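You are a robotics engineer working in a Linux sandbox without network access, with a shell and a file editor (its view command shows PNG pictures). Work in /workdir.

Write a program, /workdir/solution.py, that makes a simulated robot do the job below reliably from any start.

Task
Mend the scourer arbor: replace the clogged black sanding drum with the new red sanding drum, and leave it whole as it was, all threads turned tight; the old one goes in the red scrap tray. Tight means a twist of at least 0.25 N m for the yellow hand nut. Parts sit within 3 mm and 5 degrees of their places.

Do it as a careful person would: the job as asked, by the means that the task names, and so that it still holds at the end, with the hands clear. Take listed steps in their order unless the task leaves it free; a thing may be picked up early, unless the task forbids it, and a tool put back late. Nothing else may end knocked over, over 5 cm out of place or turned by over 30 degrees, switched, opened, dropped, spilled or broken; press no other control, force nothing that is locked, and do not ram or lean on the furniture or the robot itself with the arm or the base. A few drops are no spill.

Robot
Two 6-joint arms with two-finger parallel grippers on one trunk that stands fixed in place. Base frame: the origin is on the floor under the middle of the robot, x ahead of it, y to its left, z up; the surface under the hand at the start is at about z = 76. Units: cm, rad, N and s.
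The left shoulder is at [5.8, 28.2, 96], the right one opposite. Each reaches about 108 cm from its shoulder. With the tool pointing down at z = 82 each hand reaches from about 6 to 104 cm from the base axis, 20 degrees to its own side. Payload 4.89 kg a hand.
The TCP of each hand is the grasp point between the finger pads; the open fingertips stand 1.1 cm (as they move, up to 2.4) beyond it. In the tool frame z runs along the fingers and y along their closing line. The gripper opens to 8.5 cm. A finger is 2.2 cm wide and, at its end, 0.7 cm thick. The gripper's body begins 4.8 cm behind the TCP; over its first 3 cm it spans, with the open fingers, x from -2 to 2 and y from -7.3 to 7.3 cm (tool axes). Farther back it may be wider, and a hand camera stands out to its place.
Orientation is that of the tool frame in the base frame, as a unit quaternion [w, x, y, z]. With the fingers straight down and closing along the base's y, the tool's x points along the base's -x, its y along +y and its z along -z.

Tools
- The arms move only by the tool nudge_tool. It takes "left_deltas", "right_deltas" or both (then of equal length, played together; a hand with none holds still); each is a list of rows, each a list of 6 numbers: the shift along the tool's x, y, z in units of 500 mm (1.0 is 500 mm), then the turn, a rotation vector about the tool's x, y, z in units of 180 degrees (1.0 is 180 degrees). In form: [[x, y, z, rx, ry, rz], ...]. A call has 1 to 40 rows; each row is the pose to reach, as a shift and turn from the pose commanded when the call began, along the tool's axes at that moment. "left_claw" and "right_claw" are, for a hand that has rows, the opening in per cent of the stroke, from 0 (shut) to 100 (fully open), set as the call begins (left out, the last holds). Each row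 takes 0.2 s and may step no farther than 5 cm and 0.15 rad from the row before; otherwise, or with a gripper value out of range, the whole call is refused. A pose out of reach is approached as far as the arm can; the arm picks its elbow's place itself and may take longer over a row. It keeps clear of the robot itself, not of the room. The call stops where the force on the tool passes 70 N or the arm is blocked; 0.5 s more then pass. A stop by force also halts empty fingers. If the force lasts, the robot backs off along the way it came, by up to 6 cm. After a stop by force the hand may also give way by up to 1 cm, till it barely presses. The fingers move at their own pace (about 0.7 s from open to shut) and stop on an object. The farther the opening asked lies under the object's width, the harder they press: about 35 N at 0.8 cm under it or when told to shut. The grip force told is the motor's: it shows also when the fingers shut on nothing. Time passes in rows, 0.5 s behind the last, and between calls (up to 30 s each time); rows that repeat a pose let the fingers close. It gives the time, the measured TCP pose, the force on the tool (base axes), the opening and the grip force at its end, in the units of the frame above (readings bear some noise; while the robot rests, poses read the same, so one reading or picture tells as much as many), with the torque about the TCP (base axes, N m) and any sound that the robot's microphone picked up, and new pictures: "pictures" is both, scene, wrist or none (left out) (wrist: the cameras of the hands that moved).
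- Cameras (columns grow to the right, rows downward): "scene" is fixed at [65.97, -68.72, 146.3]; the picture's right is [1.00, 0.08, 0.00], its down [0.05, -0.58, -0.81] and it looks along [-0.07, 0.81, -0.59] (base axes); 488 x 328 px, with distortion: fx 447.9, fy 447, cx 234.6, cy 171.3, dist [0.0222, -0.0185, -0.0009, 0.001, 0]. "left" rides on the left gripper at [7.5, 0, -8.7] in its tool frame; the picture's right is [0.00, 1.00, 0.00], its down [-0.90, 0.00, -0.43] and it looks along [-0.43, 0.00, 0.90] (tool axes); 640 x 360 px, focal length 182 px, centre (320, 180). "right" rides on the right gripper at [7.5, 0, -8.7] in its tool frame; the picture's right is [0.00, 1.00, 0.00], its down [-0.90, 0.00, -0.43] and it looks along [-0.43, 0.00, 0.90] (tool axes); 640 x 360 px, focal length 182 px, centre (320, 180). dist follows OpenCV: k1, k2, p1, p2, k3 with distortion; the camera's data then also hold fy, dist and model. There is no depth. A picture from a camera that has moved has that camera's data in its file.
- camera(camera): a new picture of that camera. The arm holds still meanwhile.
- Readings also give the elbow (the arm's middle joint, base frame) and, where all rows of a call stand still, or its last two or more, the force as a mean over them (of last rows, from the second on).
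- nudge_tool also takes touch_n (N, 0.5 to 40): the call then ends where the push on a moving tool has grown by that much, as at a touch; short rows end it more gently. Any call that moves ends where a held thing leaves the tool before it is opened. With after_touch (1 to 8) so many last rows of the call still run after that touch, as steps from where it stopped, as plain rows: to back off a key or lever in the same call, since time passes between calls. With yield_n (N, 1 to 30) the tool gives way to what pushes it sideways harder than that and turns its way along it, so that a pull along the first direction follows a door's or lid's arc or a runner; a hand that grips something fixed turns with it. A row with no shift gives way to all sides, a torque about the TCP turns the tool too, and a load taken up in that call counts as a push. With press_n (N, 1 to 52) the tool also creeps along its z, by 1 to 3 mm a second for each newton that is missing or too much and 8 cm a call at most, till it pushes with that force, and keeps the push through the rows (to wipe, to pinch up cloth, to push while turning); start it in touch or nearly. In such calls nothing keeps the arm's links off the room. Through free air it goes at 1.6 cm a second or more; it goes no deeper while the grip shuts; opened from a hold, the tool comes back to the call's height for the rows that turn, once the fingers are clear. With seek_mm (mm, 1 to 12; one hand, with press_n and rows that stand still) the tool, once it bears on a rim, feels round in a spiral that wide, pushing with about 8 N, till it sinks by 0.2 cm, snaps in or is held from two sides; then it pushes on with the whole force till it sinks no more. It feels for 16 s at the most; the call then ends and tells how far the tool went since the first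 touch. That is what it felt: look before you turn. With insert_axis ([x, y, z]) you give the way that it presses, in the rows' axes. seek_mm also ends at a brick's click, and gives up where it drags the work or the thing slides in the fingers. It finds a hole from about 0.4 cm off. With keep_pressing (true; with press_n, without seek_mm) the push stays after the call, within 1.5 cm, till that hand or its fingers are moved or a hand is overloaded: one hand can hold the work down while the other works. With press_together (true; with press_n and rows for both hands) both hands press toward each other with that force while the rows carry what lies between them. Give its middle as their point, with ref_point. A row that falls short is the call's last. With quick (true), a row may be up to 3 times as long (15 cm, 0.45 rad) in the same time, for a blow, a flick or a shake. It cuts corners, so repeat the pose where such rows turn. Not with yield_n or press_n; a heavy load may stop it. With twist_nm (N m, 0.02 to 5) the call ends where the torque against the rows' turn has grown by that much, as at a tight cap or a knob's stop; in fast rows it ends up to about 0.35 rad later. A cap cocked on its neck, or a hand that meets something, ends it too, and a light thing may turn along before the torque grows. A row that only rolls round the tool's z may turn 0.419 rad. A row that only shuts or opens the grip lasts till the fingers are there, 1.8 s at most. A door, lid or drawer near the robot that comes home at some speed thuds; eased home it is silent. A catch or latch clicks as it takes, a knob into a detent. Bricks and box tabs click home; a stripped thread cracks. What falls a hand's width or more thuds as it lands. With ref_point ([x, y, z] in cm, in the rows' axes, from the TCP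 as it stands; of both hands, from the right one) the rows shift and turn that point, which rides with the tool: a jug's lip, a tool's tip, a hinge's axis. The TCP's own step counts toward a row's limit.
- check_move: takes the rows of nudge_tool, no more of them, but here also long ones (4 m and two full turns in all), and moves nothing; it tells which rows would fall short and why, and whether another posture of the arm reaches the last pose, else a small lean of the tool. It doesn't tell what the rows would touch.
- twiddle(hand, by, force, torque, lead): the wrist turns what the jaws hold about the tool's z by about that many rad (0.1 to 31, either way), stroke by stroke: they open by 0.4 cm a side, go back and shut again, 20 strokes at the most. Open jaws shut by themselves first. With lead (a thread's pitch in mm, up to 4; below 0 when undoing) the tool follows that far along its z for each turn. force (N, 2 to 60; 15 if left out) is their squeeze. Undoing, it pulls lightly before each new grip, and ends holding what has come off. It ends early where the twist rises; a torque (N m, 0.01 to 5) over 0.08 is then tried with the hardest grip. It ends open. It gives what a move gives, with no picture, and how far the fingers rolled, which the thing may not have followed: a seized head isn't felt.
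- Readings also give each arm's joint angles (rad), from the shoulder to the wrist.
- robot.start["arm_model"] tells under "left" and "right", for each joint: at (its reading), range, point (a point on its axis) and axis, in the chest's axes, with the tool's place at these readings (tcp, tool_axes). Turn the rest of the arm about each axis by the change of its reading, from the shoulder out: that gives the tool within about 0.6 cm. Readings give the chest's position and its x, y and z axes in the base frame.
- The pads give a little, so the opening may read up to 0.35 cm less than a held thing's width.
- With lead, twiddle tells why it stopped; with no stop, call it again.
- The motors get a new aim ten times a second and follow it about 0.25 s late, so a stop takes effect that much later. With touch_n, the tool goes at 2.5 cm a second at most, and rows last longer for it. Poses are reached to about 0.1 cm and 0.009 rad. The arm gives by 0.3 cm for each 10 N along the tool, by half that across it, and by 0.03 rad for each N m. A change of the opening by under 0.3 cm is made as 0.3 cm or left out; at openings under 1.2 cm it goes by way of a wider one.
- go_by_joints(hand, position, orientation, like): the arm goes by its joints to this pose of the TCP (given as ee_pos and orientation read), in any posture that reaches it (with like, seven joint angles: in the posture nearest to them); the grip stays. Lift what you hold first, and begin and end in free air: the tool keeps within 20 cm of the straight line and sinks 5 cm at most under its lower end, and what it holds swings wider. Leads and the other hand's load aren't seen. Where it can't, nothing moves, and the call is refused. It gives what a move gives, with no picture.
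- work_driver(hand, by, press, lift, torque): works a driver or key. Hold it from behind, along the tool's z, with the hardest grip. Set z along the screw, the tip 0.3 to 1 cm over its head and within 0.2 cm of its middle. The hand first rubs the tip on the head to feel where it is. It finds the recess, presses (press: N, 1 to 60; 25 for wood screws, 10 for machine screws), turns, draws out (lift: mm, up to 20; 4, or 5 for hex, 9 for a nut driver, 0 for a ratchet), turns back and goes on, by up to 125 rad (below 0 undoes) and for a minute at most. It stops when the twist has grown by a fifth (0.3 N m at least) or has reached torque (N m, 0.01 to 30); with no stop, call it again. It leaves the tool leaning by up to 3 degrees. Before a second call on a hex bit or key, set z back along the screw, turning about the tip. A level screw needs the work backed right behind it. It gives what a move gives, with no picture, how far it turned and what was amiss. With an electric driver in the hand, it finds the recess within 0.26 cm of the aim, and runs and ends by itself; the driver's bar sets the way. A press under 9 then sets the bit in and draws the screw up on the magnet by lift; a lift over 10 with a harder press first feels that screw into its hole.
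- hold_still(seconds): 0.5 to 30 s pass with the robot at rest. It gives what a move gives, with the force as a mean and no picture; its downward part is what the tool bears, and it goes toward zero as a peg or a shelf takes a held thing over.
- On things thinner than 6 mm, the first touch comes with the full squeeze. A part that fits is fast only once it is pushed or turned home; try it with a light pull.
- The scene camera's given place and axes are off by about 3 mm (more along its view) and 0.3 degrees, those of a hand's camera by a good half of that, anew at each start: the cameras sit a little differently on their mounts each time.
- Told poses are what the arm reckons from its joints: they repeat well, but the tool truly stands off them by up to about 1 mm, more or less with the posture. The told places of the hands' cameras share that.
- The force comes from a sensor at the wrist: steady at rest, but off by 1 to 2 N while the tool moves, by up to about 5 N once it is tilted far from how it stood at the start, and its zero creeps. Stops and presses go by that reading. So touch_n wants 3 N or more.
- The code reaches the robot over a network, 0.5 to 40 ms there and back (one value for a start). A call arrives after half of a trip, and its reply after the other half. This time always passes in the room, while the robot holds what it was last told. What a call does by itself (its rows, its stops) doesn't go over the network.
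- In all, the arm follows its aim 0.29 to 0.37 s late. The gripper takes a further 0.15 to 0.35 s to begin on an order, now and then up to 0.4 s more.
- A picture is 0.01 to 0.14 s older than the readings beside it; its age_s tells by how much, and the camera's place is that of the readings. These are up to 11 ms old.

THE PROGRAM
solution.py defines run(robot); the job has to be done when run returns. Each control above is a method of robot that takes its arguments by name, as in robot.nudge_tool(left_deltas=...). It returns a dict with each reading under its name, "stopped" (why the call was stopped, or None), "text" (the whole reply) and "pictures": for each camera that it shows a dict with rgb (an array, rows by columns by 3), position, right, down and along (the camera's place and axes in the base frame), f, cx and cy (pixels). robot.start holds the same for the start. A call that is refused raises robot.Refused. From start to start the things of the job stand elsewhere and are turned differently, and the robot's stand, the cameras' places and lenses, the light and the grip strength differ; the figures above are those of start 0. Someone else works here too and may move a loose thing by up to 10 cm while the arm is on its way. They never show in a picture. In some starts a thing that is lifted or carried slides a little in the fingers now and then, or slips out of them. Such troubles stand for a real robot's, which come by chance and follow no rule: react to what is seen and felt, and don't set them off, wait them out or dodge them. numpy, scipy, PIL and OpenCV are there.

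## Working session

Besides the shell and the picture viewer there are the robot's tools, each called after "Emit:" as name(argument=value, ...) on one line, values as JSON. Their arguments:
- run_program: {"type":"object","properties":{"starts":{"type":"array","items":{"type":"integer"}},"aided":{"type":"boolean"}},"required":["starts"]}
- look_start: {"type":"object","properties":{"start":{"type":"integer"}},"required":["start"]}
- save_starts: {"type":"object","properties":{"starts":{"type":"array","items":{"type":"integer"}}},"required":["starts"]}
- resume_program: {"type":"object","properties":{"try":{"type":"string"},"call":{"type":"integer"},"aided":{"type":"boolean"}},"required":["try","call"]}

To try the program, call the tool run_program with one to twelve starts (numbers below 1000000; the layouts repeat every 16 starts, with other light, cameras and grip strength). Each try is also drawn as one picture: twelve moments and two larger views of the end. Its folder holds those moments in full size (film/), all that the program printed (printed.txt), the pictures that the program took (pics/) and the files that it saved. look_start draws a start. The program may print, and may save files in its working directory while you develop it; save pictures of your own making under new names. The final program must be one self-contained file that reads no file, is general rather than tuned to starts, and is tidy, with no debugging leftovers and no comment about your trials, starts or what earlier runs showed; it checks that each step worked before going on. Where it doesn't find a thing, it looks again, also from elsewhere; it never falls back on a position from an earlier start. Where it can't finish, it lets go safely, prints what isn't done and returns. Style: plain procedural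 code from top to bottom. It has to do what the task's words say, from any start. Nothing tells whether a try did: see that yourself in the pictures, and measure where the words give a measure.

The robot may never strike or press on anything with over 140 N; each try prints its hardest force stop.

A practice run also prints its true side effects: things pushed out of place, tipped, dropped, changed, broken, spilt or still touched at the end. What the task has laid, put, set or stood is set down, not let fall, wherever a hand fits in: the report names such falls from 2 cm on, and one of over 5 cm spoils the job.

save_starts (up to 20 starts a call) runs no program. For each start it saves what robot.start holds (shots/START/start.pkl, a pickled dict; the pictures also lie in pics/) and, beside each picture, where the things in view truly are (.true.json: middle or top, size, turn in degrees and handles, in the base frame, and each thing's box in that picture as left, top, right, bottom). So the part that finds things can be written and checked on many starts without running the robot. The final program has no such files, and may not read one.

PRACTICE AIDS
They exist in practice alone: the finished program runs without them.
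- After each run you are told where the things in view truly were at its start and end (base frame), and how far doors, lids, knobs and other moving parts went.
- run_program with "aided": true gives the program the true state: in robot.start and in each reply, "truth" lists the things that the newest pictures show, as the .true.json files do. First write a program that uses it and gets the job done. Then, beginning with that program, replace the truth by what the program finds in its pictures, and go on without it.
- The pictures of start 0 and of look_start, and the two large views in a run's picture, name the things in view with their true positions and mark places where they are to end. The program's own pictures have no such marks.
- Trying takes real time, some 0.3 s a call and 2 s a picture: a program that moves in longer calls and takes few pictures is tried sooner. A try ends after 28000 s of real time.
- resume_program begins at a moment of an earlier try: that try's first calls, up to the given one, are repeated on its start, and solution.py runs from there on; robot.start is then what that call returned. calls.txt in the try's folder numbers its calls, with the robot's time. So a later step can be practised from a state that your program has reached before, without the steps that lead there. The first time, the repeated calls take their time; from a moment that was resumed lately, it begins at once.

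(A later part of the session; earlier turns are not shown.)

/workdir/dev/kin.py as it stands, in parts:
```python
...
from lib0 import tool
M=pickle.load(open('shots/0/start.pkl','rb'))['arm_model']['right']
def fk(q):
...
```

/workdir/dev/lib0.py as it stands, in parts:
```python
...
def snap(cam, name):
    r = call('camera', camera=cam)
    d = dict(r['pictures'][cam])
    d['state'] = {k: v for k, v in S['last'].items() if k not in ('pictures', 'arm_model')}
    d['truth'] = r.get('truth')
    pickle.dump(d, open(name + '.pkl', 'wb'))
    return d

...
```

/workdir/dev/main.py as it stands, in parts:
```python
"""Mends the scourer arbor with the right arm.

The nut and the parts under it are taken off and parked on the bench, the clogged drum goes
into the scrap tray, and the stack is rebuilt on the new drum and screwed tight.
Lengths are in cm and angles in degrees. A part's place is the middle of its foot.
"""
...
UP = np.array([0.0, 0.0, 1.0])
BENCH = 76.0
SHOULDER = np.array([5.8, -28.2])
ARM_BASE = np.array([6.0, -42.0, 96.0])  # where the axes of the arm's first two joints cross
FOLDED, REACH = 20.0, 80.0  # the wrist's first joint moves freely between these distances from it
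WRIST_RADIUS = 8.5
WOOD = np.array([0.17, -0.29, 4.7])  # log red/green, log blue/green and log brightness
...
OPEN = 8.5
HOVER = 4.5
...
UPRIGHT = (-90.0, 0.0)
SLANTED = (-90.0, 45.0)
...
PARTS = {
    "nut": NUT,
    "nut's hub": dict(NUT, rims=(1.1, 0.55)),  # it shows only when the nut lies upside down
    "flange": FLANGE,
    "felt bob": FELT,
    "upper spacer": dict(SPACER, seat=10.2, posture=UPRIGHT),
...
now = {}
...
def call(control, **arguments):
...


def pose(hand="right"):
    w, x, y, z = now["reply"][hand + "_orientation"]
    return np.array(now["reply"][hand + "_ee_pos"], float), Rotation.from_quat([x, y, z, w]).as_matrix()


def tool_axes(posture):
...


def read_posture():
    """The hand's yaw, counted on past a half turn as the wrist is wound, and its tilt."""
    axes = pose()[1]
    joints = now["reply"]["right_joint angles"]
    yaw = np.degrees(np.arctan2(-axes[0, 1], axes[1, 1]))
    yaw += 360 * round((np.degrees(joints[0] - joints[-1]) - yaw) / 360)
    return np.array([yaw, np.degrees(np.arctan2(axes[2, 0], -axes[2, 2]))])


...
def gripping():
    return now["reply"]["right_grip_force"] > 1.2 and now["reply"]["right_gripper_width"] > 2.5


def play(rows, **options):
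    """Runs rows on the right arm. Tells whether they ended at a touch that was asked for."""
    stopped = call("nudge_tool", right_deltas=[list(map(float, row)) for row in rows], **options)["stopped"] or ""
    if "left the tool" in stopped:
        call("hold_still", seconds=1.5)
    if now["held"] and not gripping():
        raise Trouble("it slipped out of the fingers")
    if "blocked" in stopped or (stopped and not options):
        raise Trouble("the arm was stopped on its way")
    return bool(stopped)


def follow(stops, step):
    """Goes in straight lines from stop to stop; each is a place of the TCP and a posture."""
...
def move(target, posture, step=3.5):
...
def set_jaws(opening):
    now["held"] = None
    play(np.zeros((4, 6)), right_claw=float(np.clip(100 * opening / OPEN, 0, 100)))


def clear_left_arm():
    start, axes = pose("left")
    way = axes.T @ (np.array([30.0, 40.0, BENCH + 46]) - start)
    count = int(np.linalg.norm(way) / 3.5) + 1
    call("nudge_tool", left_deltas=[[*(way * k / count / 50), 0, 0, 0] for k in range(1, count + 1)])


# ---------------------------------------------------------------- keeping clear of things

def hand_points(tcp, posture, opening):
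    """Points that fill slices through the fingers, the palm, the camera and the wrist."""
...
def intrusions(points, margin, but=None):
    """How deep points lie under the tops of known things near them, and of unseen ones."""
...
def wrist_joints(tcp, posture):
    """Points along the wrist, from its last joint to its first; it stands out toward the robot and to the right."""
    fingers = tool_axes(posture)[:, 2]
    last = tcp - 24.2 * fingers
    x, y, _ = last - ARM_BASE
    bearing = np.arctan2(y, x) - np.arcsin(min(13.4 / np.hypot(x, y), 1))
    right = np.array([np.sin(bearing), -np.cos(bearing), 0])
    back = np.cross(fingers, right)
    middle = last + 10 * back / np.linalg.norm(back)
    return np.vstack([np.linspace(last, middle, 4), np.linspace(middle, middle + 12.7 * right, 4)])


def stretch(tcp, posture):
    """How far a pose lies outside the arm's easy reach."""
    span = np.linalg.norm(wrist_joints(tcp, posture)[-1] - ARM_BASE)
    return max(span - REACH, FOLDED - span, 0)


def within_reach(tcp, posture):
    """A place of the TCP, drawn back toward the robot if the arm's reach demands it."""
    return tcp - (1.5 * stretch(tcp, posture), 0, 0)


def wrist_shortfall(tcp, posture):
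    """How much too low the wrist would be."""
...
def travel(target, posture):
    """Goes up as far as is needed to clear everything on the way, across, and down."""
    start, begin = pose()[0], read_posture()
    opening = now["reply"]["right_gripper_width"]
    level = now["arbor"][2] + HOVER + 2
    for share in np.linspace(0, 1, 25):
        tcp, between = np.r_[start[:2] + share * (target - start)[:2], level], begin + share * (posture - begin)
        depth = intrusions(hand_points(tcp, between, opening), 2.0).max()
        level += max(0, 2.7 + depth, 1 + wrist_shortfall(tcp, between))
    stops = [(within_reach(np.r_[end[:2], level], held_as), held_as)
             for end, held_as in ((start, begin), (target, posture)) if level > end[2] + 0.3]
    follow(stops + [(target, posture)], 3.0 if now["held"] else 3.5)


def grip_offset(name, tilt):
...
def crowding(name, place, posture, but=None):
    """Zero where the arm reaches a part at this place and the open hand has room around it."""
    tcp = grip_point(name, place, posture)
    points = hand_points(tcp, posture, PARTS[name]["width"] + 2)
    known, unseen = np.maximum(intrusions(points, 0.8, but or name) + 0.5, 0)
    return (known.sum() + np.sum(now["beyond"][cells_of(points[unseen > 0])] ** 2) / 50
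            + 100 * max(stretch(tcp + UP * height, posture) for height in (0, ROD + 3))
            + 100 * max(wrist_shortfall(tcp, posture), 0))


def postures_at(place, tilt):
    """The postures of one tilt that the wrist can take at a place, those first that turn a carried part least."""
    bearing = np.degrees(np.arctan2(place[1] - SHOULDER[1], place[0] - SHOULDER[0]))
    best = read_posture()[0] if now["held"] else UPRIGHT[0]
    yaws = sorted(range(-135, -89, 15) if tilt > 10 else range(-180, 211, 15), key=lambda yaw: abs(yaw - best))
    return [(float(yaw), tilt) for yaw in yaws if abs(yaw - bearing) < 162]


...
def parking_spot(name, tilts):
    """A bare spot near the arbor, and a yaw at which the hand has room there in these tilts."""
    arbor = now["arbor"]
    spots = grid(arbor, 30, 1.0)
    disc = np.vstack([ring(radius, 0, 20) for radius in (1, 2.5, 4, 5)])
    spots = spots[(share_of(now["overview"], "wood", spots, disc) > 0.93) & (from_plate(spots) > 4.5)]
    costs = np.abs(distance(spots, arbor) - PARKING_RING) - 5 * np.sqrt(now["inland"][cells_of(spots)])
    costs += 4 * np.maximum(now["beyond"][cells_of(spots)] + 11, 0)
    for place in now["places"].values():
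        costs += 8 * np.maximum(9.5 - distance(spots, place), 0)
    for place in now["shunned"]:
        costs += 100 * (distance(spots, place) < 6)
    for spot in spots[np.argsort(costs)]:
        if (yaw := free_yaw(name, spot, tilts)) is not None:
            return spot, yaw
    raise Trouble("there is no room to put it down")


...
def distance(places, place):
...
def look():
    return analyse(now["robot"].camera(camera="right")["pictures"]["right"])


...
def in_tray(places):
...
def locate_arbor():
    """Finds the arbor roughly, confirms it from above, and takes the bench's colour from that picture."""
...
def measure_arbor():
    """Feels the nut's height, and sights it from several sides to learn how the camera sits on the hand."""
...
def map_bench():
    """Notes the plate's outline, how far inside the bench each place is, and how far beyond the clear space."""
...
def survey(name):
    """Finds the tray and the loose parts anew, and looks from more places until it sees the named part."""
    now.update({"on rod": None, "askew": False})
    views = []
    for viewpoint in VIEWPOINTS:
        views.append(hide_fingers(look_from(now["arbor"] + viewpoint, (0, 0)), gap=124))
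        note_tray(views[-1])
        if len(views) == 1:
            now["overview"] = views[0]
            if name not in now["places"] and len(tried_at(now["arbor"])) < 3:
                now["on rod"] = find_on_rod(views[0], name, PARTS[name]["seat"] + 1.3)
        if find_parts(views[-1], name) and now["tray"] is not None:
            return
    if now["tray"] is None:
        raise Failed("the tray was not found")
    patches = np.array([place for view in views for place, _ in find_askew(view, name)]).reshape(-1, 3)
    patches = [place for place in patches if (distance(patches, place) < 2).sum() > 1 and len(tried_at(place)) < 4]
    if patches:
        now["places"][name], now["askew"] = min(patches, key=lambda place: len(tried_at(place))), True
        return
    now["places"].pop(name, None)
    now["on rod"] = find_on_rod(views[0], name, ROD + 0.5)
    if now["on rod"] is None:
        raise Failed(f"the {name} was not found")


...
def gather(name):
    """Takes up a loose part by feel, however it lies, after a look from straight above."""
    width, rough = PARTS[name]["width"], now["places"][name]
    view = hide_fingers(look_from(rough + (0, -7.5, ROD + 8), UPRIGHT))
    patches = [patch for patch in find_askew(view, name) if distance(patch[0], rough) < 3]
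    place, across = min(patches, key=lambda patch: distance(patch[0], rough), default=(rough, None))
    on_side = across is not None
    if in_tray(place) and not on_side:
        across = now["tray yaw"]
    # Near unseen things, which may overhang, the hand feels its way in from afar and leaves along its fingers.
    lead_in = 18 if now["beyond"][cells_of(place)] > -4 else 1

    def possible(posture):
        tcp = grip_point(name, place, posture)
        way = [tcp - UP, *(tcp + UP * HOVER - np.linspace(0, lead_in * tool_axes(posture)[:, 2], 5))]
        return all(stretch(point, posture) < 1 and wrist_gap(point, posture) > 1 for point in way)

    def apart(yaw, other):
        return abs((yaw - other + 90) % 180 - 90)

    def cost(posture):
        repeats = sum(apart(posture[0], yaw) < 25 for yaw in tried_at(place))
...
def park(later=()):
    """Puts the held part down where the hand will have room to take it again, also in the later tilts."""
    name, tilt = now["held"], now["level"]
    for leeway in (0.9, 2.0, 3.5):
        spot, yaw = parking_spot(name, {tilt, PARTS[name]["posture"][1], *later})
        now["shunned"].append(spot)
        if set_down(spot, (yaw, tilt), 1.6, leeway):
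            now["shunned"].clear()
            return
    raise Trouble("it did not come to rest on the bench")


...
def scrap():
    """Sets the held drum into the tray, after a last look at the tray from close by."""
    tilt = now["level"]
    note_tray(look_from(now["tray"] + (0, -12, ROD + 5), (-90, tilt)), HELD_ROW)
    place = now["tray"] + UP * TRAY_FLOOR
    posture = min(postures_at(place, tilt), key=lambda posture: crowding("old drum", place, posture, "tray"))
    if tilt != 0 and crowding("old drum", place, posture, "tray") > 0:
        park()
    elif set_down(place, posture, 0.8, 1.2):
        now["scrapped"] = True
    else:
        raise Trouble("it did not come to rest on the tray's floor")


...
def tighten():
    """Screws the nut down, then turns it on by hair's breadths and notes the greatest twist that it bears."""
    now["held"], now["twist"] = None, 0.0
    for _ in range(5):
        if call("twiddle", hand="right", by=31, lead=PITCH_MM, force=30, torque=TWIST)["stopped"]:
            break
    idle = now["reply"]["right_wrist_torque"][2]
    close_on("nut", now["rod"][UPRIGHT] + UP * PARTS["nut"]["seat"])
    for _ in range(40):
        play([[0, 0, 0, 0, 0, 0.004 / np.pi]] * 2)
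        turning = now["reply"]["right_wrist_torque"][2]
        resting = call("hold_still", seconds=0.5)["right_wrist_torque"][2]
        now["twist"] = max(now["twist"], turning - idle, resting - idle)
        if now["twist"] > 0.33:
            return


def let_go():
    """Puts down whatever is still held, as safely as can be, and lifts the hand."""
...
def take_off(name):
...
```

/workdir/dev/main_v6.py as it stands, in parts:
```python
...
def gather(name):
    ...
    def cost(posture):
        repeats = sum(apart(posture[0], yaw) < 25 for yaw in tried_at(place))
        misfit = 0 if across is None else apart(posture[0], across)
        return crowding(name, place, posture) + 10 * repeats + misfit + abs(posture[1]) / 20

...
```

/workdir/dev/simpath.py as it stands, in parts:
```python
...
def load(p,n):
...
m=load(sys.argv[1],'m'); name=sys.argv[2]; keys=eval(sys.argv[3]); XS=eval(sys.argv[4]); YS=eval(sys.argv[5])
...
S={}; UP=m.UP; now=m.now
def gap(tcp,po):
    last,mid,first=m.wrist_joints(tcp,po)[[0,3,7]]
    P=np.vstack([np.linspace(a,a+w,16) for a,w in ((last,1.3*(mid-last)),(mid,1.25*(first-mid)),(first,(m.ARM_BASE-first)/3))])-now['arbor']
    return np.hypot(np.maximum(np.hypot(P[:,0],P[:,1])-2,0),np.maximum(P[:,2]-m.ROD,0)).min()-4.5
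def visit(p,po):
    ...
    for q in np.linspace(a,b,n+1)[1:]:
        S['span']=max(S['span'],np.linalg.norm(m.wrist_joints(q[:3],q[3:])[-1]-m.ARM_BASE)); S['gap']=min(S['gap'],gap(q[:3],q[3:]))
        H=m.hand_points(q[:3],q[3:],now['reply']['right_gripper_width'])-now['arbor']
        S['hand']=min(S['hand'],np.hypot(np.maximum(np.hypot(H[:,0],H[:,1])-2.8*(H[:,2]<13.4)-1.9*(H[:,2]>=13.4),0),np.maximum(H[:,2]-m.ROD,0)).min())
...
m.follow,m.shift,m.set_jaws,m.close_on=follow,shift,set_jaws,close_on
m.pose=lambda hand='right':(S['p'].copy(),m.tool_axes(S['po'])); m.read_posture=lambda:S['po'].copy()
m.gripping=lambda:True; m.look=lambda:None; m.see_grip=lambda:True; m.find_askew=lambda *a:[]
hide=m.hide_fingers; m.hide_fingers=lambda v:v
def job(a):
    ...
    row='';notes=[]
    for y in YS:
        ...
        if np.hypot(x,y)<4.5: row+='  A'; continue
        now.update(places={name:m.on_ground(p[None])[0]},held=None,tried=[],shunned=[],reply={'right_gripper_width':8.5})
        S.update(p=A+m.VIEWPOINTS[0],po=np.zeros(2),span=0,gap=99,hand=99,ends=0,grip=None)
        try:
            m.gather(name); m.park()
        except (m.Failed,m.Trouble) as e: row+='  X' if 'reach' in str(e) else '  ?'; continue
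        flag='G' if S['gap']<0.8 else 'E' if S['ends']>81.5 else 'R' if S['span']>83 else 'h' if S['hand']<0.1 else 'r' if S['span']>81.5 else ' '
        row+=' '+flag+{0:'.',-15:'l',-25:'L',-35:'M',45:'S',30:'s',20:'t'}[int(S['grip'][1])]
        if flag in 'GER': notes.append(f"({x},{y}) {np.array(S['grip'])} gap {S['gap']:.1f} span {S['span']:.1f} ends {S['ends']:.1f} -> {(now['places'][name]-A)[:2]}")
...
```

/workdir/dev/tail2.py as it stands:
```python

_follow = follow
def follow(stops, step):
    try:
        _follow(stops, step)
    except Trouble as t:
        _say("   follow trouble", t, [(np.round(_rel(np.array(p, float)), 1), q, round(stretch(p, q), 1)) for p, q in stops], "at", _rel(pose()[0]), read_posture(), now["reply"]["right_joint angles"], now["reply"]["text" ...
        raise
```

```bash
cd /workdir && cat > dev/far.py <<'E'


# ---- development only: the left arm lays a part far out, the right one has to fetch it
def _left_to(p, claw=None, step=3.0, **k):
    start, axes = pose("left")
    way = axes.T @ (np.array(p, float) - start)
    n = max(int(np.linalg.norm(way) / step) + 1, 4)
    rows = [[*(way * i / n / 50), 0, 0, 0] for i in range(1, n + 1)]
    if claw is not None: k["left_claw"] = claw
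    return call("nudge_tool", left_deltas=rows + rows[-1:], **k)
def run(robot):
    now.clear()
    now.update(robot=robot, reply=robot.start, wood=WOOD, mount=np.zeros(6), rod={}, places={},
               tried=[], shunned=[], tray=None, held=None, fitted=None, scrapped=False, twist=0.0)
    clear_left_arm(); locate_arbor(); measure_arbor(); map_bench()
    name = "new drum"; A = now["arbor"]
    survey(name); take_off(name)
    for dx, dy in TARGETS[int(round(A[1]))]:
        survey(name)
        move(np.array([45., -40, 115]), (0, 0))
        p, t = now["places"][name], A + (dx, dy, 0)
        _left_to(p + UP * 22, 100); _left_to(p + UP * 2.3); _left_to(p + UP * 2.3, 58)
        _left_to(p + UP * 23); _left_to(t + UP * 23); _left_to(t + UP * 2.4); _left_to(t + UP * 2.3, 90); _left_to(t + UP * 23)
        clear_left_arm()
        now["places"].pop(name); now["tried"] = []
        for attempt in range(3):
            try:
                survey(name)
                seen = now["places"][name] - A
                take_off(name)
                print((dx, dy), "seen", seen, "level", now["level"], "parked", now["places"][name] - A, "t", now["reply"]["t"])
                break
            except Trouble as e:
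                print((dx, dy), "trouble", e); let_go()
            except Failed as e:
                print((dx, dy), "failed", e); let_go(); break
TARGETS = {4: [(4, 14), (6, 16), (2, 20), (0, 25), (4, 18), (8, 14), (6, 12)],
           -1: [(5.8, 14.8), (8, 16), (4, 20), (5, 24), (2, 26), (10, 10), (8, 12)]}
E
cat dev/main.py dev/tail.py dev/tail2.py dev/far.py > solution.py
```

```text
(no output)
```

Emit:
run_program(starts=[97,101])

```text
start 97: the program ran to its end; ended at 640 s after 293 calls; force stops 0; side effects: none; picture: runs/033_start97/film.png
truly, at the start (base frame, cm): new red sanding drum middle [64.6, -15.4, 77.5], turned 142.0 degrees; arbor spacer middle [76.0, 4.0, 83.2], turned -90.0 degrees; blue sanding drum middle [76.0, 4.0, 85.0], turned -90.0 degrees; felt bob middle [76.0, 4.0, 88.4], turned -90.0 degrees; arbor flange middle [76.0, 4.0, 89.9], turned -90.0 degrees; yellow hand nut middle [76.0, 4.0, 91.3], turned -90.0 degrees; clogged black sanding drum middle [76.0, 4.0, 81.1], turned -90.0 degrees; red scrap tray top [66.0, 29.0, 76.4], turned -90.0 degrees; red scrap tray middle [66.0, 29.0, 77.5], turned -90.0 degrees
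truly, at the end (base frame, cm): new red sanding drum middle [66.0, -6.7, 77.5], turned -68.0 degrees; arbor spacer middle [76.0, 4.0, 83.2], turned -90.0 degrees; blue sanding drum middle [76.0, 4.0, 85.0], turned -90.0 degrees; felt bob middle [76.0, 4.0, 88.4], turned -90.0 degrees; arbor flange middle [76.0, 4.0, 89.9], turned -90.0 degrees; yellow hand nut middle [76.0, 4.0, 91.3], turned -97.0 degrees; clogged black sanding drum middle [76.0, 4.0, 81.1], turned -90.0 degrees; red scrap tray top [66.0, 29.0, 76.4], turned -90.0 degrees; low carton front flap middle [96.2, -21.0, 81.9], turned to -60.0 degrees (shut 0.0, open 150.0); red scrap tray middle [66.0, 29.0, 77.5], turned -90.0 degrees; low carton left flap middle [106.5, -6.5, 91.4], turned to 110.0 degrees (shut 0.0, open 150.0); low carton middle [106.5, -21.0, 80.7], turned -90.0 degrees
truly, parts that move: low carton front flap turns from 0 (shut) to 150 (open) degrees: -60 at the start, -60 to -60 on the way, -60 at the end; low carton left flap turns from 0 (shut) to 150 (open) degrees: 110 at the start, 110 to 110 on the way, 110 at the end; low carton right flap turns from 0 (shut) to 150 (open) degrees: 176 at the start, 176 to 176 on the way, 176 at the end
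(4, 14) seen [ 4.05 13.85  0.  ] level -35.0 parked [-10.   -10.07   0.  ] t 160.6
(6, 16) trouble the arm was stopped on its way
(6, 16) trouble the arm was stopped on its way
(6, 16) trouble the arm was stopped on its way
(2, 20) trouble the arm fell short of its goal
(2, 20) trouble the arm fell short of its goal
(2, 20) trouble the arm fell short of its goal
(0, 25) trouble the arm fell short of its goal
(0, 25) trouble the arm fell short of its goal
(0, 25) trouble the arm fell short of its goal
(4, 18) seen [ 4.05 17.7   0.  ] level 20.0 parked [ -1.9  -14.98   0.  ] t 471.3
(8, 14) trouble the arm fell short of its goal
(8, 14) trouble the arm was stopped on its way
(8, 14) trouble the arm was stopped on its way
(6, 12) seen [ 5.8  11.75  0.  ] level -35.0 parked [ -9.94 -10.52   0.  ] t 639.7

start 101: the program ran to its end; ended at 607 s after 278 calls; force stops 0; side effects: none; picture: runs/033_start101/film.png
truly, at the start (base frame, cm): new red sanding drum middle [80.0, -17.2, 77.5], turned -88.0 degrees; blue sanding drum middle [76.0, -1.0, 85.0], turned -90.0 degrees; felt bob middle [76.0, -1.0, 88.4], turned -90.0 degrees; arbor flange middle [76.0, -1.0, 89.9], turned -90.0 degrees; yellow hand nut middle [76.0, -1.0, 91.3], turned -90.0 degrees; clogged black sanding drum middle [76.0, -1.0, 81.1], turned -90.0 degrees; red scrap tray top [66.0, 24.0, 76.4], turned -90.0 degrees; red scrap tray middle [66.0, 24.0, 77.5], turned -90.0 degrees
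truly, at the end (base frame, cm): new red sanding drum middle [74.0, -16.0, 77.5], turned -165.0 degrees; blue sanding drum middle [76.0, -1.0, 85.0], turned -90.0 degrees; felt bob middle [76.0, -1.0, 88.4], turned -90.0 degrees; arbor flange middle [76.0, -1.0, 89.9], turned -90.0 degrees; yellow hand nut middle [76.0, -1.0, 91.3], turned -90.0 degrees; clogged black sanding drum middle [76.0, -1.0, 81.1], turned -90.0 degrees; red scrap tray top [66.0, 24.0, 76.4], turned -90.0 degrees; low carton front flap middle [96.2, -26.0, 81.9], turned to -60.0 degrees (shut 0.0, open 150.0); low carton left flap middle [106.5, -11.5, 91.4], turned to 110.0 degrees (shut 0.0, open 150.0); low carton middle [106.5, -26.0, 80.7], turned -90.0 degrees; red scrap tray middle [66.0, 24.0, 77.5], turned -90.0 degrees; low carton right flap middle [106.5, -44.4, 86.2], turned to 176.0 degrees (shut 0.0, open 150.0); arbor leaflet middle [107.0, 12.9, 89.3], turned -64.0 degrees
truly, parts that move: low carton front flap turns from 0 (shut) to 150 (open) degrees: -60 at the start, -60 to -60 on the way, -60 at the end; low carton left flap turns from 0 (shut) to 150 (open) degrees: 110 at the start, 110 to 110 on the way, 110 at the end; low carton right flap turns from 0 (shut) to 150 (open) degrees: 176 at the start, 176 to 176 on the way, 176 at the end; low carton back flap turns from 0 (shut) to 150 (open) degrees: 125 at the start, 125 to 125 on the way, 125 at the end
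(5.8, 14.8) seen [ 5.45 14.2   0.  ] level -15.0 parked [ -1.99 -15.18   0.  ] t 162.2
(8, 16) seen [ 7.9 15.6  0. ] level -15.0 parked [ -1.91 -15.1    0.  ] t 245.4
(4, 20) seen [ 4.05 19.45  0.  ] level -35.0 parked [-10.13 -10.87   0.  ] t 323.8
(5, 24) trouble the arm fell short of its goal
(5, 24) trouble the arm fell short of its goal
(5, 24) trouble the arm fell short of its goal
(2, 26) trouble the arm fell short of its goal
(2, 26) trouble the arm fell short of its goal
(2, 26) trouble the arm fell short of its goal
(10, 10) seen [10. 10.  0.] level 20.0 parked [ -2.02 -14.99   0.  ] t 529.3
(8, 12) seen [ 7.9 11.4  0. ] level 20.0 parked [ -1.99 -14.95   0.  ] t 606.6
```

```bash
cd /workdir && cp dev/main_v6.py solution.py; grep -hE "follow trouble|== gather|== set_down|blocked" runs/033_start97/trace.txt | sed 's/array//g; s/np.float64//g' | cut -c1-620; echo; grep -hE "follow trouble|blocked" runs/033_start101/trace.txt | sed 's/array//g; s/np.float64//g' | cut -c1-620
```

```text
    45 == gather (new drum)
    69 == set_down ([ -2. -15.   0.] (-90.00 0.00) 1.60 0.90)
   119 == gather (new drum)
   144 == set_down ([-10. -11.   0.] (-90.00 -35.00) 1.60 0.90)
   200 == gather (new drum)
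   218    call nudge_tool ['touch_n'] [ 4.77 15.96  3.53] F [-0.6, -0.1, 1.8] Tz 0.02 w 8.04 g 0.1 stopped in row 25 (right hand): the arm was blocked (forearm on something outside); the commanded pose is now the measured one  
   226 == gather (new drum)
   243    call nudge_tool ['touch_n'] [ 4.75 15.85  3.5 ] F [-0.1, -0.1, 1.5] Tz 0.01 w 8.04 g 0.0 stopped in row 25 (right hand): the arm was blocked (forearm on something outside); the commanded pose is now the measured one  
   250 == gather (new drum)
   267    call nudge_tool ['touch_n'] [ 4.69 15.91  3.23] F [-0.3, 0.7, 1.5] Tz -0.05 w 8.04 g 0.0 stopped in row 25 (right hand): the arm was blocked (forearm on something outside); the commanded pose is now the measured one  
   306 == gather (new drum)
   311    follow trouble the arm fell short of its goal [(([ 0.9, 19.9,  7.9]), (0.0, -35.0), 0)] at [-5.81 13.82 20.43] [-69.38  -7.94] [0.635, 1.234, 0.0, 0.063, 1.269, 1.707, 1.847] t: 311.4 | left_ee_pos: [30.11, 39.99, 122.02] | left_orientation: [0.002, 0.0, 1.0, 0.0] | left_ft_force: [0.0, 0.3, -0.2] | left_wrist_torque: [-0.04, -0.01, -0.01] | left_gripper_width: 7.64 | left_grip_force: 0.0 | left_joint angles: [-0.506, -0.646, 0.0, 1.789, 1.145, 1.569, -0.506] | left_elbow: [-16.1, 29.0,
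   317 == gather (new drum)
   322    follow trouble the arm fell short of its goal [(([ 1. , 19.9,  7.9]), (0.0, -35.0), 0)] at [-6.11 13.69 21.01] [-72.72  -6.58] [0.628, 1.216, 0.0, 0.082, 1.264, 1.681, 1.901] t: 322.2 | left_ee_pos: [30.12, 40.0, 122.02] | left_orientation: [0.002, 0.0, 1.0, 0.0] | left_ft_force: [-0.1, 0.3, 0.3] | left_wrist_torque: [-0.02, -0.01, -0.01] | left_gripper_width: 7.64 | left_grip_force: 0.1 | left_joint angles: [-0.506, -0.646, 0.0, 1.789, 1.145, 1.569, -0.506] | left_elbow: [-16.1, 29.0, 
   328 == gather (new drum)
   333    follow trouble the arm fell short of its goal [(([ 1. , 19.9,  7.9]), (0.0, -35.0), 0)] at [-6.02 13.76 20.89] [-71.88  -6.86] [0.63, 1.229, 0.0, 0.061, 1.257, 1.688, 1.887] t: 333.1 | left_ee_pos: [30.13, 40.01, 122.01] | left_orientation: [0.002, 0.0, 1.0, 0.0] | left_ft_force: [0.0, 0.5, 0.1] | left_wrist_torque: [-0.03, 0.01, -0.01] | left_gripper_width: 7.64 | left_grip_force: 0.0 | left_joint angles: [-0.506, -0.648, 0.0, 1.789, 1.145, 1.569, -0.506] | left_elbow: [-16.1, 29.0, 1
   369 == gather (new drum)
   374    follow trouble the arm fell short of its goal [(([-1. , 24.6,  7.9]), (15.0, -35.0), 0)] at [-10.69  18.04  22.05] [-76.    -4.52] [0.689, 1.229, 0.0, 0.026, 1.223, 1.642, 2.018] t: 374.4 | left_ee_pos: [29.99, 39.98, 122.04] | left_orientation: [0.002, 0.0, 1.0, 0.001] | left_ft_force: [0.3, 0.1, 0.6] | left_wrist_torque: [0.0, 0.06, -0.03] | left_gripper_width: 7.64 | left_grip_force: 0.1 | left_joint angles: [-0.508, -0.649, 0.0, 1.789, 1.145, 1.569, -0.508] | left_elbow: [-16.1, 28.91, 
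   380 == gather (new drum)
   385    follow trouble the arm fell short of its goal [(([-1.1, 24.6,  7.9]), (15.0, -35.0), 0)] at [-11.06  18.41  21.95] [-75.36  -4.76] [0.696, 1.232, 0.0, 0.023, 1.222, 1.648, 2.014] t: 385.2 | left_ee_pos: [30.0, 39.99, 122.04] | left_orientation: [0.002, 0.0, 1.0, 0.001] | left_ft_force: [-0.1, 0.4, 0.3] | left_wrist_torque: [-0.02, -0.04, -0.01] | left_gripper_width: 7.64 | left_grip_force: 0.0 | left_joint angles: [-0.508, -0.649, 0.0, 1.789, 1.145, 1.569, -0.508] | left_elbow: [-16.1, 28.9
   391 == gather (new drum)
   396    follow trouble the arm fell short of its goal [(([-1.1, 24.6,  7.9]), (15.0, -35.0), 0)] at [-11.07  18.33  22.01] [-75.99  -4.46] [0.696, 1.185, 0.0, 0.117, 1.274, 1.644, 2.023] t: 396.3 | left_ee_pos: [30.0, 39.97, 122.04] | left_orientation: [0.002, 0.0, 1.0, 0.001] | left_ft_force: [0.0, 0.4, 0.8] | left_wrist_torque: [-0.05, 0.02, -0.01] | left_gripper_width: 7.64 | left_grip_force: 0.0 | left_joint angles: [-0.506, -0.649, 0.0, 1.789, 1.145, 1.569, -0.506] | left_elbow: [-16.1, 28.91,
   434 == gather (new drum)
   455 == set_down ([ -2. -15.   0.] (-120.00 20.00) 1.60 0.90)
   512 == gather (new drum)
   518    follow trouble the arm fell short of its goal [(([ 7.3, 13.6, 17.2]), (15.0, -35.0), 0), (([ 7.3, 13.6,  7.9]), (15.0, -35.0), 0)] at [-0.53  8.38 22.1 ] [-58.37 -10.4 ] [0.562, 1.22, 0.0, 0.061, 1.293, 1.752, 1.581] t: 517.8 | left_ee_pos: [30.07, 39.91, 122.12] | left_orientation: [0.001, 0.001, 1.0, 0.0] | left_ft_force: [-0.3, 0.5, 0.2] | left_wrist_torque: [-0.04, -0.04, 0.0] | left_gripper_width: 7.64 | left_grip_force: 0.0 | left_joint angles: [-0.503, -0.646, 0.0, 1.785, 1.141, 1.569, -0.504] | left_elbow: [-16.1, 29.1,
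   523 == gather (new drum)
   539    call nudge_tool ['touch_n'] [ 7.61 13.1   6.64] F [-0.4, 0.4, 1.1] Tz -0.02 w 8.04 g 0.0 stopped in row 16 (right hand): the arm was blocked (forearm on something outside); the commanded pose is now the measured one  
   546 == gather (new drum)
   561    call nudge_tool ['touch_n'] [ 7.67 13.13  6.66] F [-0.7, 0.4, 0.9] Tz -0.04 w 8.04 g 0.1 stopped in row 16 (right hand): the arm was blocked (forearm on something outside); the commanded pose is now the measured one  
   600 == gather (new drum)
   623 == set_down ([-10. -11.   0.] (-90.00 -35.00) 1.60 0.90)

   367    follow trouble the arm fell short of its goal [(([ 4.1, 23.9,  7.9]), (0.0, -35.0), 0)] at [-4.75 17.63 20.9 ] [-71.47  -7.28] [0.613, 1.229, 0.0, 0.063, 1.26, 1.695, 1.861] t: 367.2 | left_ee_pos: [29.98, 39.99, 122.0] | left_orientation: [0.011, 0.001, 1.0, -0.008] | left_ft_force: [0.7, 1.2, 0.1] | left_wrist_torque: [-0.17, 0.11, -0.01] | left_gripper_width: 7.65 | left_grip_force: 0.1 | left_joint angles: [-0.538, -0.663, 0.0, 1.796, 1.143, 1.546, -0.539] | left_elbow: [-16.09, 28
   378    follow trouble the arm fell short of its goal [(([ 4. , 23.9,  7.9]), (0.0, -35.0), 0)] at [-4.48 17.32 20.86] [-72.04  -7.12] [0.607, 1.246, 0.0, 0.026, 1.241, 1.689, 1.866] t: 378.2 | left_ee_pos: [29.98, 39.98, 122.03] | left_orientation: [0.011, 0.001, 1.0, -0.008] | left_ft_force: [0.6, 0.0, -0.5] | left_wrist_torque: [-0.02, 0.09, 0.0] | left_gripper_width: 7.65 | left_grip_force: 0.1 | left_joint angles: [-0.538, -0.663, 0.0, 1.796, 1.143, 1.546, -0.539] | left_elbow: [-16.09, 28
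   389    follow trouble the arm fell short of its goal [(([ 4.1, 23.9,  7.9]), (0.0, -35.0), 0)] at [-4.63 17.27 21.09] [-72.89  -6.47] [0.604, 1.223, 0.0, 0.066, 1.255, 1.679, 1.878] t: 389.1 | left_ee_pos: [29.98, 39.99, 122.02] | left_orientation: [0.011, 0.001, 1.0, -0.008] | left_ft_force: [0.6, 0.7, -0.6] | left_wrist_torque: [-0.12, 0.11, -0.01] | left_gripper_width: 7.65 | left_grip_force: 0.0 | left_joint angles: [-0.538, -0.663, 0.0, 1.796, 1.143, 1.546, -0.539] | left_elbow: [-16.09, 
   432    follow trouble the arm fell short of its goal [(([ 1.3, 25.7,  7.9]), (15.0, -35.0), 0)] at [-6.25 19.34 20.98] [-69.18  -6.89] [0.637, 1.237, 0.0, 0.044, 1.251, 1.688, 1.845] t: 431.5 | left_ee_pos: [29.94, 40.02, 121.88] | left_orientation: [0.011, 0.001, 1.0, -0.008] | left_ft_force: [0.5, 0.5, -0.5] | left_wrist_torque: [-0.09, 0.11, -0.02] | left_gripper_width: 7.65 | left_grip_force: 0.1 | left_joint angles: [-0.539, -0.667, 0.0, 1.801, 1.145, 1.546, -0.541] | left_elbow: [-16.2, 2
   443    follow trouble the arm fell short of its goal [(([ 1.3, 25.6,  7.9]), (15.0, -35.0), 0)] at [-6.06 19.64 20.34] [-65.24  -8.35] [0.646, 1.253, 0.0, 0.031, 1.262, 1.716, 1.787] t: 442.6 | left_ee_pos: [29.96, 40.02, 121.88] | left_orientation: [0.011, 0.001, 1.0, -0.008] | left_ft_force: [0.5, 0.6, -0.7] | left_wrist_torque: [-0.1, 0.1, -0.01] | left_gripper_width: 7.65 | left_grip_force: 0.1 | left_joint angles: [-0.539, -0.665, 0.0, 1.801, 1.145, 1.546, -0.541] | left_elbow: [-16.22, 27
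   454    follow trouble the arm fell short of its goal [(([ 1.2, 25.7,  7.9]), (15.0, -35.0), 0)] at [-6.02 19.57 20.43] [-65.33  -8.18] [0.644, 1.246, 0.0, 0.042, 1.267, 1.714, 1.787] t: 453.5 | left_ee_pos: [29.96, 40.02, 121.88] | left_orientation: [0.011, 0.001, 1.0, -0.008] | left_ft_force: [0.6, 0.9, -0.6] | left_wrist_torque: [-0.14, 0.08, 0.0] | left_gripper_width: 7.65 | left_grip_force: 0.1 | left_joint angles: [-0.539, -0.665, 0.0, 1.801, 1.145, 1.546, -0.541] | left_elbow: [-16.22, 27
```

```bash
cd /workdir && cp dev/main.py dev/main_v7_tilts.py && cp dev/main_v6.py dev/main.py && python3 - <<'E'
import pickle,numpy as np
M=pickle.load(open('shots/0/start.pkl','rb'))['arm_model']['left']
for k in ('at','range','point','axis','tcp'): print(k,np.round(M[k],2).tolist())
s=open('dev/main.py').read()
def rep(a,b,n=1):
    global s
    assert s.count(a)==n,(a,s.count(a))
    s=s.replace(a,b)
rep('''"""Mends the scourer arbor with the right arm.

The nut and the parts under it are taken off and parked on the bench, the clogged drum goes
into the scrap tray, and the stack is rebuilt on the new drum and screwed tight.
''','''"""Mends the scourer arbor.

The nut and the parts under it are taken off and parked on the bench, the clogged drum goes
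into the scrap tray, and the stack is rebuilt on the new drum and screwed tight.
The right hand does the work; the left one only brings back parts that stray beyond its reach.
''')
rep('''SHOULDER = np.array([5.8, -28.2])
ARM_BASE = np.array([6.0, -42.0, 96.0])  # where the axes of the arm's first two joints cross
FOLDED, REACH = 20.0, 80.0  # the wrist's first joint moves freely between these distances from it
''','''SIDES = {"right": 1, "left": -1}  # the left arm is the mirror image of the right one
SHOULDER = np.array([5.8, -28.2, 96.0])
REST = np.array([30.0, -40.0, BENCH + 46])
ARM_BASE = np.array([6.0, -42.0, 96.0])  # where the axes of the arm's first two joints cross
FOLDED, REACH = 20.0, 80.0  # the wrist's first joint moves freely between these distances from it
UPRIGHT_REACH = 87.0  # and up to this one, measured level, the upright hand can lift a part over the rod
''')
rep('''def pose(hand="right"):
    w, x, y, z = now["reply"][hand + "_orientation"]
    return np.array(now["reply"][hand + "_ee_pos"], float), Rotation.from_quat([x, y, z, w]).as_matrix()
''','''def reading(what):
    """The last reading of the working hand."""
    return now["reply"][f"{now['hand']}_{what}"]


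def own(place):
    """A place that belongs to the right arm, as it is for the working one."""
    return place * (1, SIDES[now["hand"]], 1)


def pose():
    w, x, y, z = reading("orientation")
    return np.array(reading("ee_pos"), float), Rotation.from_quat([x, y, z, w]).as_matrix()
''')
rep('''now["reply"]["right_joint angles"]''','reading("joint angles")')
rep('''now["reply"]["right_grip_force"]''','reading("grip_force")')
rep('''now["reply"]["right_gripper_width"]''','reading("gripper_width")',4)
rep('''    idle = now["reply"]["right_wrist_torque"][2]''','''    idle = reading("wrist_torque")[2]''')
rep('''        turning = now["reply"]["right_wrist_torque"][2]
        resting = call("hold_still", seconds=0.5)["right_wrist_torque"][2]
        now["twist"] = max(now["twist"], turning - idle, resting - idle)
''','''        turning = reading("wrist_torque")[2]
        call("hold_still", seconds=0.5)
        now["twist"] = max(now["twist"], turning - idle, reading("wrist_torque")[2] - idle)
''')
rep('''    """Runs rows on the right arm. Tells whether they ended at a touch that was asked for."""
    stopped = call("nudge_tool", right_deltas=[list(map(float, row)) for row in rows], **options)["stopped"] or ""
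''','''    """Runs rows on the working arm. Tells whether they ended at a touch that was asked for."""
    deltas = {now["hand"] + "_deltas": [list(map(float, row)) for row in rows]}
    stopped = call("nudge_tool", **deltas, **options)["stopped"] or ""
''')
rep('''right_claw=float(np.clip(100 * opening / OPEN, 0, 100)))''','''**{now["hand"] + "_claw": float(np.clip(100 * opening / OPEN, 0, 100))})''')
rep(s[s.index('def clear_left_arm():'):s.index('# ---------------------------------------------------------------- keeping clear')],'''def use_hand(hand):
    """Makes a hand the working one, after drawing the other up and out of the way."""
    if hand != now["hand"]:
        tcp, posture = pose()[0], read_posture()
        above = within_reach(np.r_[tcp[:2], max(tcp[2], BENCH + 26)], posture)
        follow([(above, posture), (own(REST) + (15, 0, 0), posture), (own(REST), (0, 0))], 3.5)
        now["hand"] = hand


''')
rep('''it stands out toward the robot and to the right."""
    fingers = tool_axes(posture)[:, 2]
    last = tcp - 24.2 * fingers
    x, y, _ = last - ARM_BASE
    bearing = np.arctan2(y, x) - np.arcsin(min(13.4 / np.hypot(x, y), 1))
''','''it stands out backward and to the arm's own side."""
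    fingers, side = tool_axes(posture)[:, 2], SIDES[now["hand"]]
    last = tcp - 24.2 * fingers
    x, y, _ = last - own(ARM_BASE)
    bearing = np.arctan2(y, x) - side * np.arcsin(min(13.4 / np.hypot(x, y), 1))
''')
rep('middle + 12.7 * right, 4)','middle + 12.7 * side * right, 4)')
rep('''    """How far a pose lies outside the arm's easy reach."""
    span = np.linalg.norm(wrist_joints(tcp, posture)[-1] - ARM_BASE)
    return max(span - REACH, FOLDED - span, 0)
''','''    """How far a pose lies beyond the arm's easy reach; below zero where it is too near."""
    span = np.linalg.norm(wrist_joints(tcp, posture)[-1] - own(ARM_BASE))
    return span - np.clip(span, FOLDED, REACH)
''')
rep('''drawn back toward the robot if the arm's reach demands it''','''moved toward the robot or away from it if the arm's reach demands it''')
rep('max(stretch(tcp + UP * height, posture) for','max(abs(stretch(tcp + UP * height, posture)) for')
rep(s[s.index('    level = now["arbor"][2] + HOVER + 2'):s.index('    follow(stops + [(target, posture)]')],'''    level = now["arbor"][2] + HOVER + 2
    across = np.linspace(np.r_[start[:2], begin], np.r_[target[:2], posture], 25)
    for x, y, *between in across:
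        tcp = within_reach(np.r_[x, y, level], between)
        depth = intrusions(hand_points(tcp, between, opening), 2.0).max()
        level += max(0, 2.7 + depth, 1 + wrist_shortfall(tcp, between))
    stops = [(within_reach(np.r_[x, y, level], between), between) for x, y, *between in across[::4]]
    if max(stretch(np.r_[x, y, max(level, start[2], target[2])], between) for x, y, *between in across) < 1:
        stops = [stop for stop, end in ((stops[0], start), (stops[-1], target)) if level > end[2] + 0.3]
''')
rep('''    bearing = np.degrees(np.arctan2(place[1] - SHOULDER[1], place[0] - SHOULDER[0]))
    best = read_posture()[0] if now["held"] else UPRIGHT[0]
    yaws = sorted(range(-135, -89, 15) if tilt > 10 else range(-180, 211, 15), key=lambda yaw: abs(yaw - best))
    return [(float(yaw), tilt) for yaw in yaws if abs(yaw - bearing) < 162]
''','''    side, (x, y, _) = SIDES[now["hand"]], place - own(SHOULDER)
    best = read_posture()[0] if now["held"] else side * UPRIGHT[0]
    yaws = side * (np.arange(-135, -89, 15) if tilt > 10 else np.arange(-180, 211, 15))
    return [(float(yaw), tilt) for yaw in sorted(yaws, key=lambda yaw: abs(yaw - best))
            if abs(yaw - np.degrees(np.arctan2(y, x))) < 162]
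''')
rep('''    for place in now["places"].values():
        costs +=''','''    if now["hand"] == "left":
        costs += 100 * (distance(spots, ARM_BASE) > UPRIGHT_REACH - 2)
    for place in now["places"].values():
        costs +=''')
rep('''camera(camera="right")["pictures"]["right"])''','''camera(camera=now["hand"])["pictures"][now["hand"]])''')
rep('''    now.update({"on rod": None, "askew": False})
''','''    use_hand("right")
    now.update({"on rod": None, "askew": False})
''')
rep('''        across = now["tray yaw"]
''','''        across = now["tray yaw"]
    if place[1] > 0 and distance(place, ARM_BASE) > UPRIGHT_REACH:
        use_hand("left")
    # The old drum is best taken aslant: so the hand reaches farther for the tray.
    liked = SLANTED[1] if name == "old drum" and now["hand"] == "right" and not in_tray(place) else 0
''')
rep('''misfit + abs(posture[1]) / 20''','''misfit + abs(posture[1] - liked) / 20''')
rep('''        spot, yaw = parking_spot(name, {tilt, PARTS[name]["posture"][1], *later})
''','''        spot, yaw = parking_spot(name, tilts)
''')
rep('''    name, tilt = now["held"], now["level"]
''','''    name, tilt = now["held"], now["level"]
    tilts = {tilt, PARTS[name]["posture"][1], *later} if now["hand"] == "right" else {tilt}
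''')
rep('''    if tilt != 0 and crowding("old drum", place, posture, "tray") > 0:
''','''    if crowding("old drum", place, posture, "tray") > (100 if tilt == 0 else 0):
''')
rep('''    now.update(robot=robot, reply=robot.start, wood''','''    now.update(robot=robot, reply=robot.start, hand="left", wood''')
rep('''        clear_left_arm()
''','''        use_hand("right")
''')
open('dev/main.py','w').write(s)
E
awk 'length>120' dev/main.py; grep -n '"right' dev/main.py
python3 - <<'E'
s=open('/workdir/dev/simpath.py').read()
s=s.replace("(first,(m.ARM_BASE-first)/3)","(first,(m.own(m.ARM_BASE)-first)/3)").replace("[-1]-m.ARM_BASE)","[-1]-m.own(m.ARM_BASE))")
s=s.replace("now['reply']['right_gripper_width']","S['w']").replace("reply={'right_gripper_width':8.5}","hand='right'").replace("grip=None)","grip=None,w=8.5,inner=99)")
s=s.replace("m.gripping=lambda:True;","""m.reading=lambda what:S['w']
use=m.use_hand
def use_hand(h):
    if h!=now['hand']: use(h); S.update(p=m.own(m.REST),po=np.zeros(2),w=8.5)
m.use_hand=use_hand; m.note_tray=lambda *a:None
m.gripping=lambda:True;""")
s=s.replace("m.gather(name); m.park()","now['on rod']=None; m.take_off(name); hand=now['hand']; m.use_hand('right')")
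s=s.replace("row+=' '+flag+","row+=('<' if hand=='left' else '_' if name=='old drum' and not m.in_tray(now['places'][name]) else ' ')+flag+")
s=s.replace("S['gap']<0.8","S['gap']<2.5").replace("'R' if S['span']>83","'R' if S['span']>81.5")
open('/workdir/dev/simpath.py','w').write(s)
E
time python3 dev/simpath.py dev/main.py "blue drum" "[(76,4),(76,-1)]" "range(12,-7,-2)" "range(28,-21,-2)"
```

```text
at [0.01, -0.15, 0.0, 1.76, 1.61, 1.57, 0.01]
range [[-2.97, 2.97], [-1.66, 1.95], [0.0, 0.0], [0.03, 2.86], [-1.15, 4.76], [-2.97, 2.97], [-3.05, 3.05]]
point [[6.0, 42.0, 0.0], [5.82, 28.2, 0.0], [5.82, 28.2, 0.0], [-0.44, 41.38, 42.01], [38.73, 40.87, 40.55], [38.56, 28.17, 40.55], [48.55, 28.04, 30.54]]
axis [[0.0, 0.0, -1.0], [0.01, 1.0, 0.0], [0.0, 0.0, 0.0], [0.01, 1.0, 0.0], [-0.01, -1.0, 0.0], [1.0, -0.01, -0.0], [0.0, 0.0, 1.0]]
tcp [48.53, 28.03, 16.34]
18:SIDES = {"right": 1, "left": -1}  # the left arm is the mirror image of the right one
348:    axes = np.array([picture["right"], picture["down"], picture["along"]], float)
679:    use_hand("right")
791:    liked = SLANTED[1] if name == "old drum" and now["hand"] == "right" and not in_tray(place) else 0
838:    tilts = {tilt, PARTS[name]["posture"][1], *later} if now["hand"] == "right" else {tilt}
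945:        if call("twiddle", hand="right", by=-31, lead=-PITCH_MM, force=30)["stopped"]:
954:        if call("twiddle", hand="right", by=31, lead=PITCH_MM, force=30, torque=TWIST)["stopped"]:
1075:        use_hand("right")
arbor (76, 4)
      28 26 24 22 20 18 16 14 12 10  8  6  4  2  0 -2 -4 -6 -8-10-12-14-16-18-20
  12                < L< L< L< L< L< L< L< L< S< S< S  L  L  L  L  L  L  L  L  L
  10          < L< L< .< .< .< .< .< .< .< L< S< S< S  L  L  L  L  L  .  .  .  .
   8       < L< L< .< .< .< .< .< .< .< .< L< L<hL<hL  L  L  .  .  .  .  .  .  .
   6 < L< L< .< .< .< .< .< .< .< .< .< L< L< L<h.<h.  L  L  .  .  .  .  .  .  .
   4 < .< .< .< .< .< .< .< .< .< .< L< L< L  A  A  A  L  L  L  .  .  .  .  .  .
   2 < .< .< .< .< .< .< .< .< .< .< L< L  A  A  A  A  A  L  L  .  .  .  .  .  .
   0 < .< .< .< .< .< .< .< .< .< .< L< L  A  A  A  A  A  L  L  .  .  .  .  .  .
  -2 < L< L< L< L< .< .< .< .< .< .  L  L  A  A  A  A  A  L  L  .  .  .  .  .  .
  -4                < .< .< .< .  .  L  L  L  A  A  A  L  L  L  .  .  .  .  .  .
  -6                   < .< .  .  .  .  L  L  L  L  L  L  L  .  .  .  .  .  .  .
arbor (76, -1)
      28 26 24 22 20 18 16 14 12 10  8  6  4  2  0 -2 -4 -6 -8-10-12-14-16-18-20
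  12 < L< L< L< .< .< .< .< L< L< L< L< L< L< L  S  S  L  L  L  L  L  L  L  L  L
  10 < .< .< .< .< .< .< .< .< .< .< L< L< L< S  S  S  L  L  .  .  .  .  .  .  .
   8 < .< .< .< .< .< .< .< .< .< .< .< .< L< L hL  L  L  .  .  .  .  .  .  .  .
   6 < .< .< .< .< .< .< .< .< .< .< .< L< L<hL h.  L  L  L  .  .  .  .  .  .  .
   4 < .< .< .< .< .< .< .< .< .< .< L< L h.  A  A  A  L  L  L  .  .  .  .  .  .
   2 < .< .< .< .< .< .< .< .< .< .< L h.  A  A  A  A  A  L  L  .  .  .  .  .  .
   0 < .< .< .< .< .< .< .< .< .  .  L  L  A  A  A  A  A  L  L  .  .  .  .  .  .
  -2 < L< L< L< L< .< .< .< .  .  .  L  L  A  A  A  A  A  L  L  .  .  .  .  .  .
  -4                < .< .  .  .  .  L  L  L  A  A  A  L  L  L  .  .  .  .  .  .
  -6                     .  .  .  .  .  L  L  L  L  L  L  L  .  .  .  .  .  .  .
real	0m53.403s
user	1m33.177s
sys	0m1.247s
```

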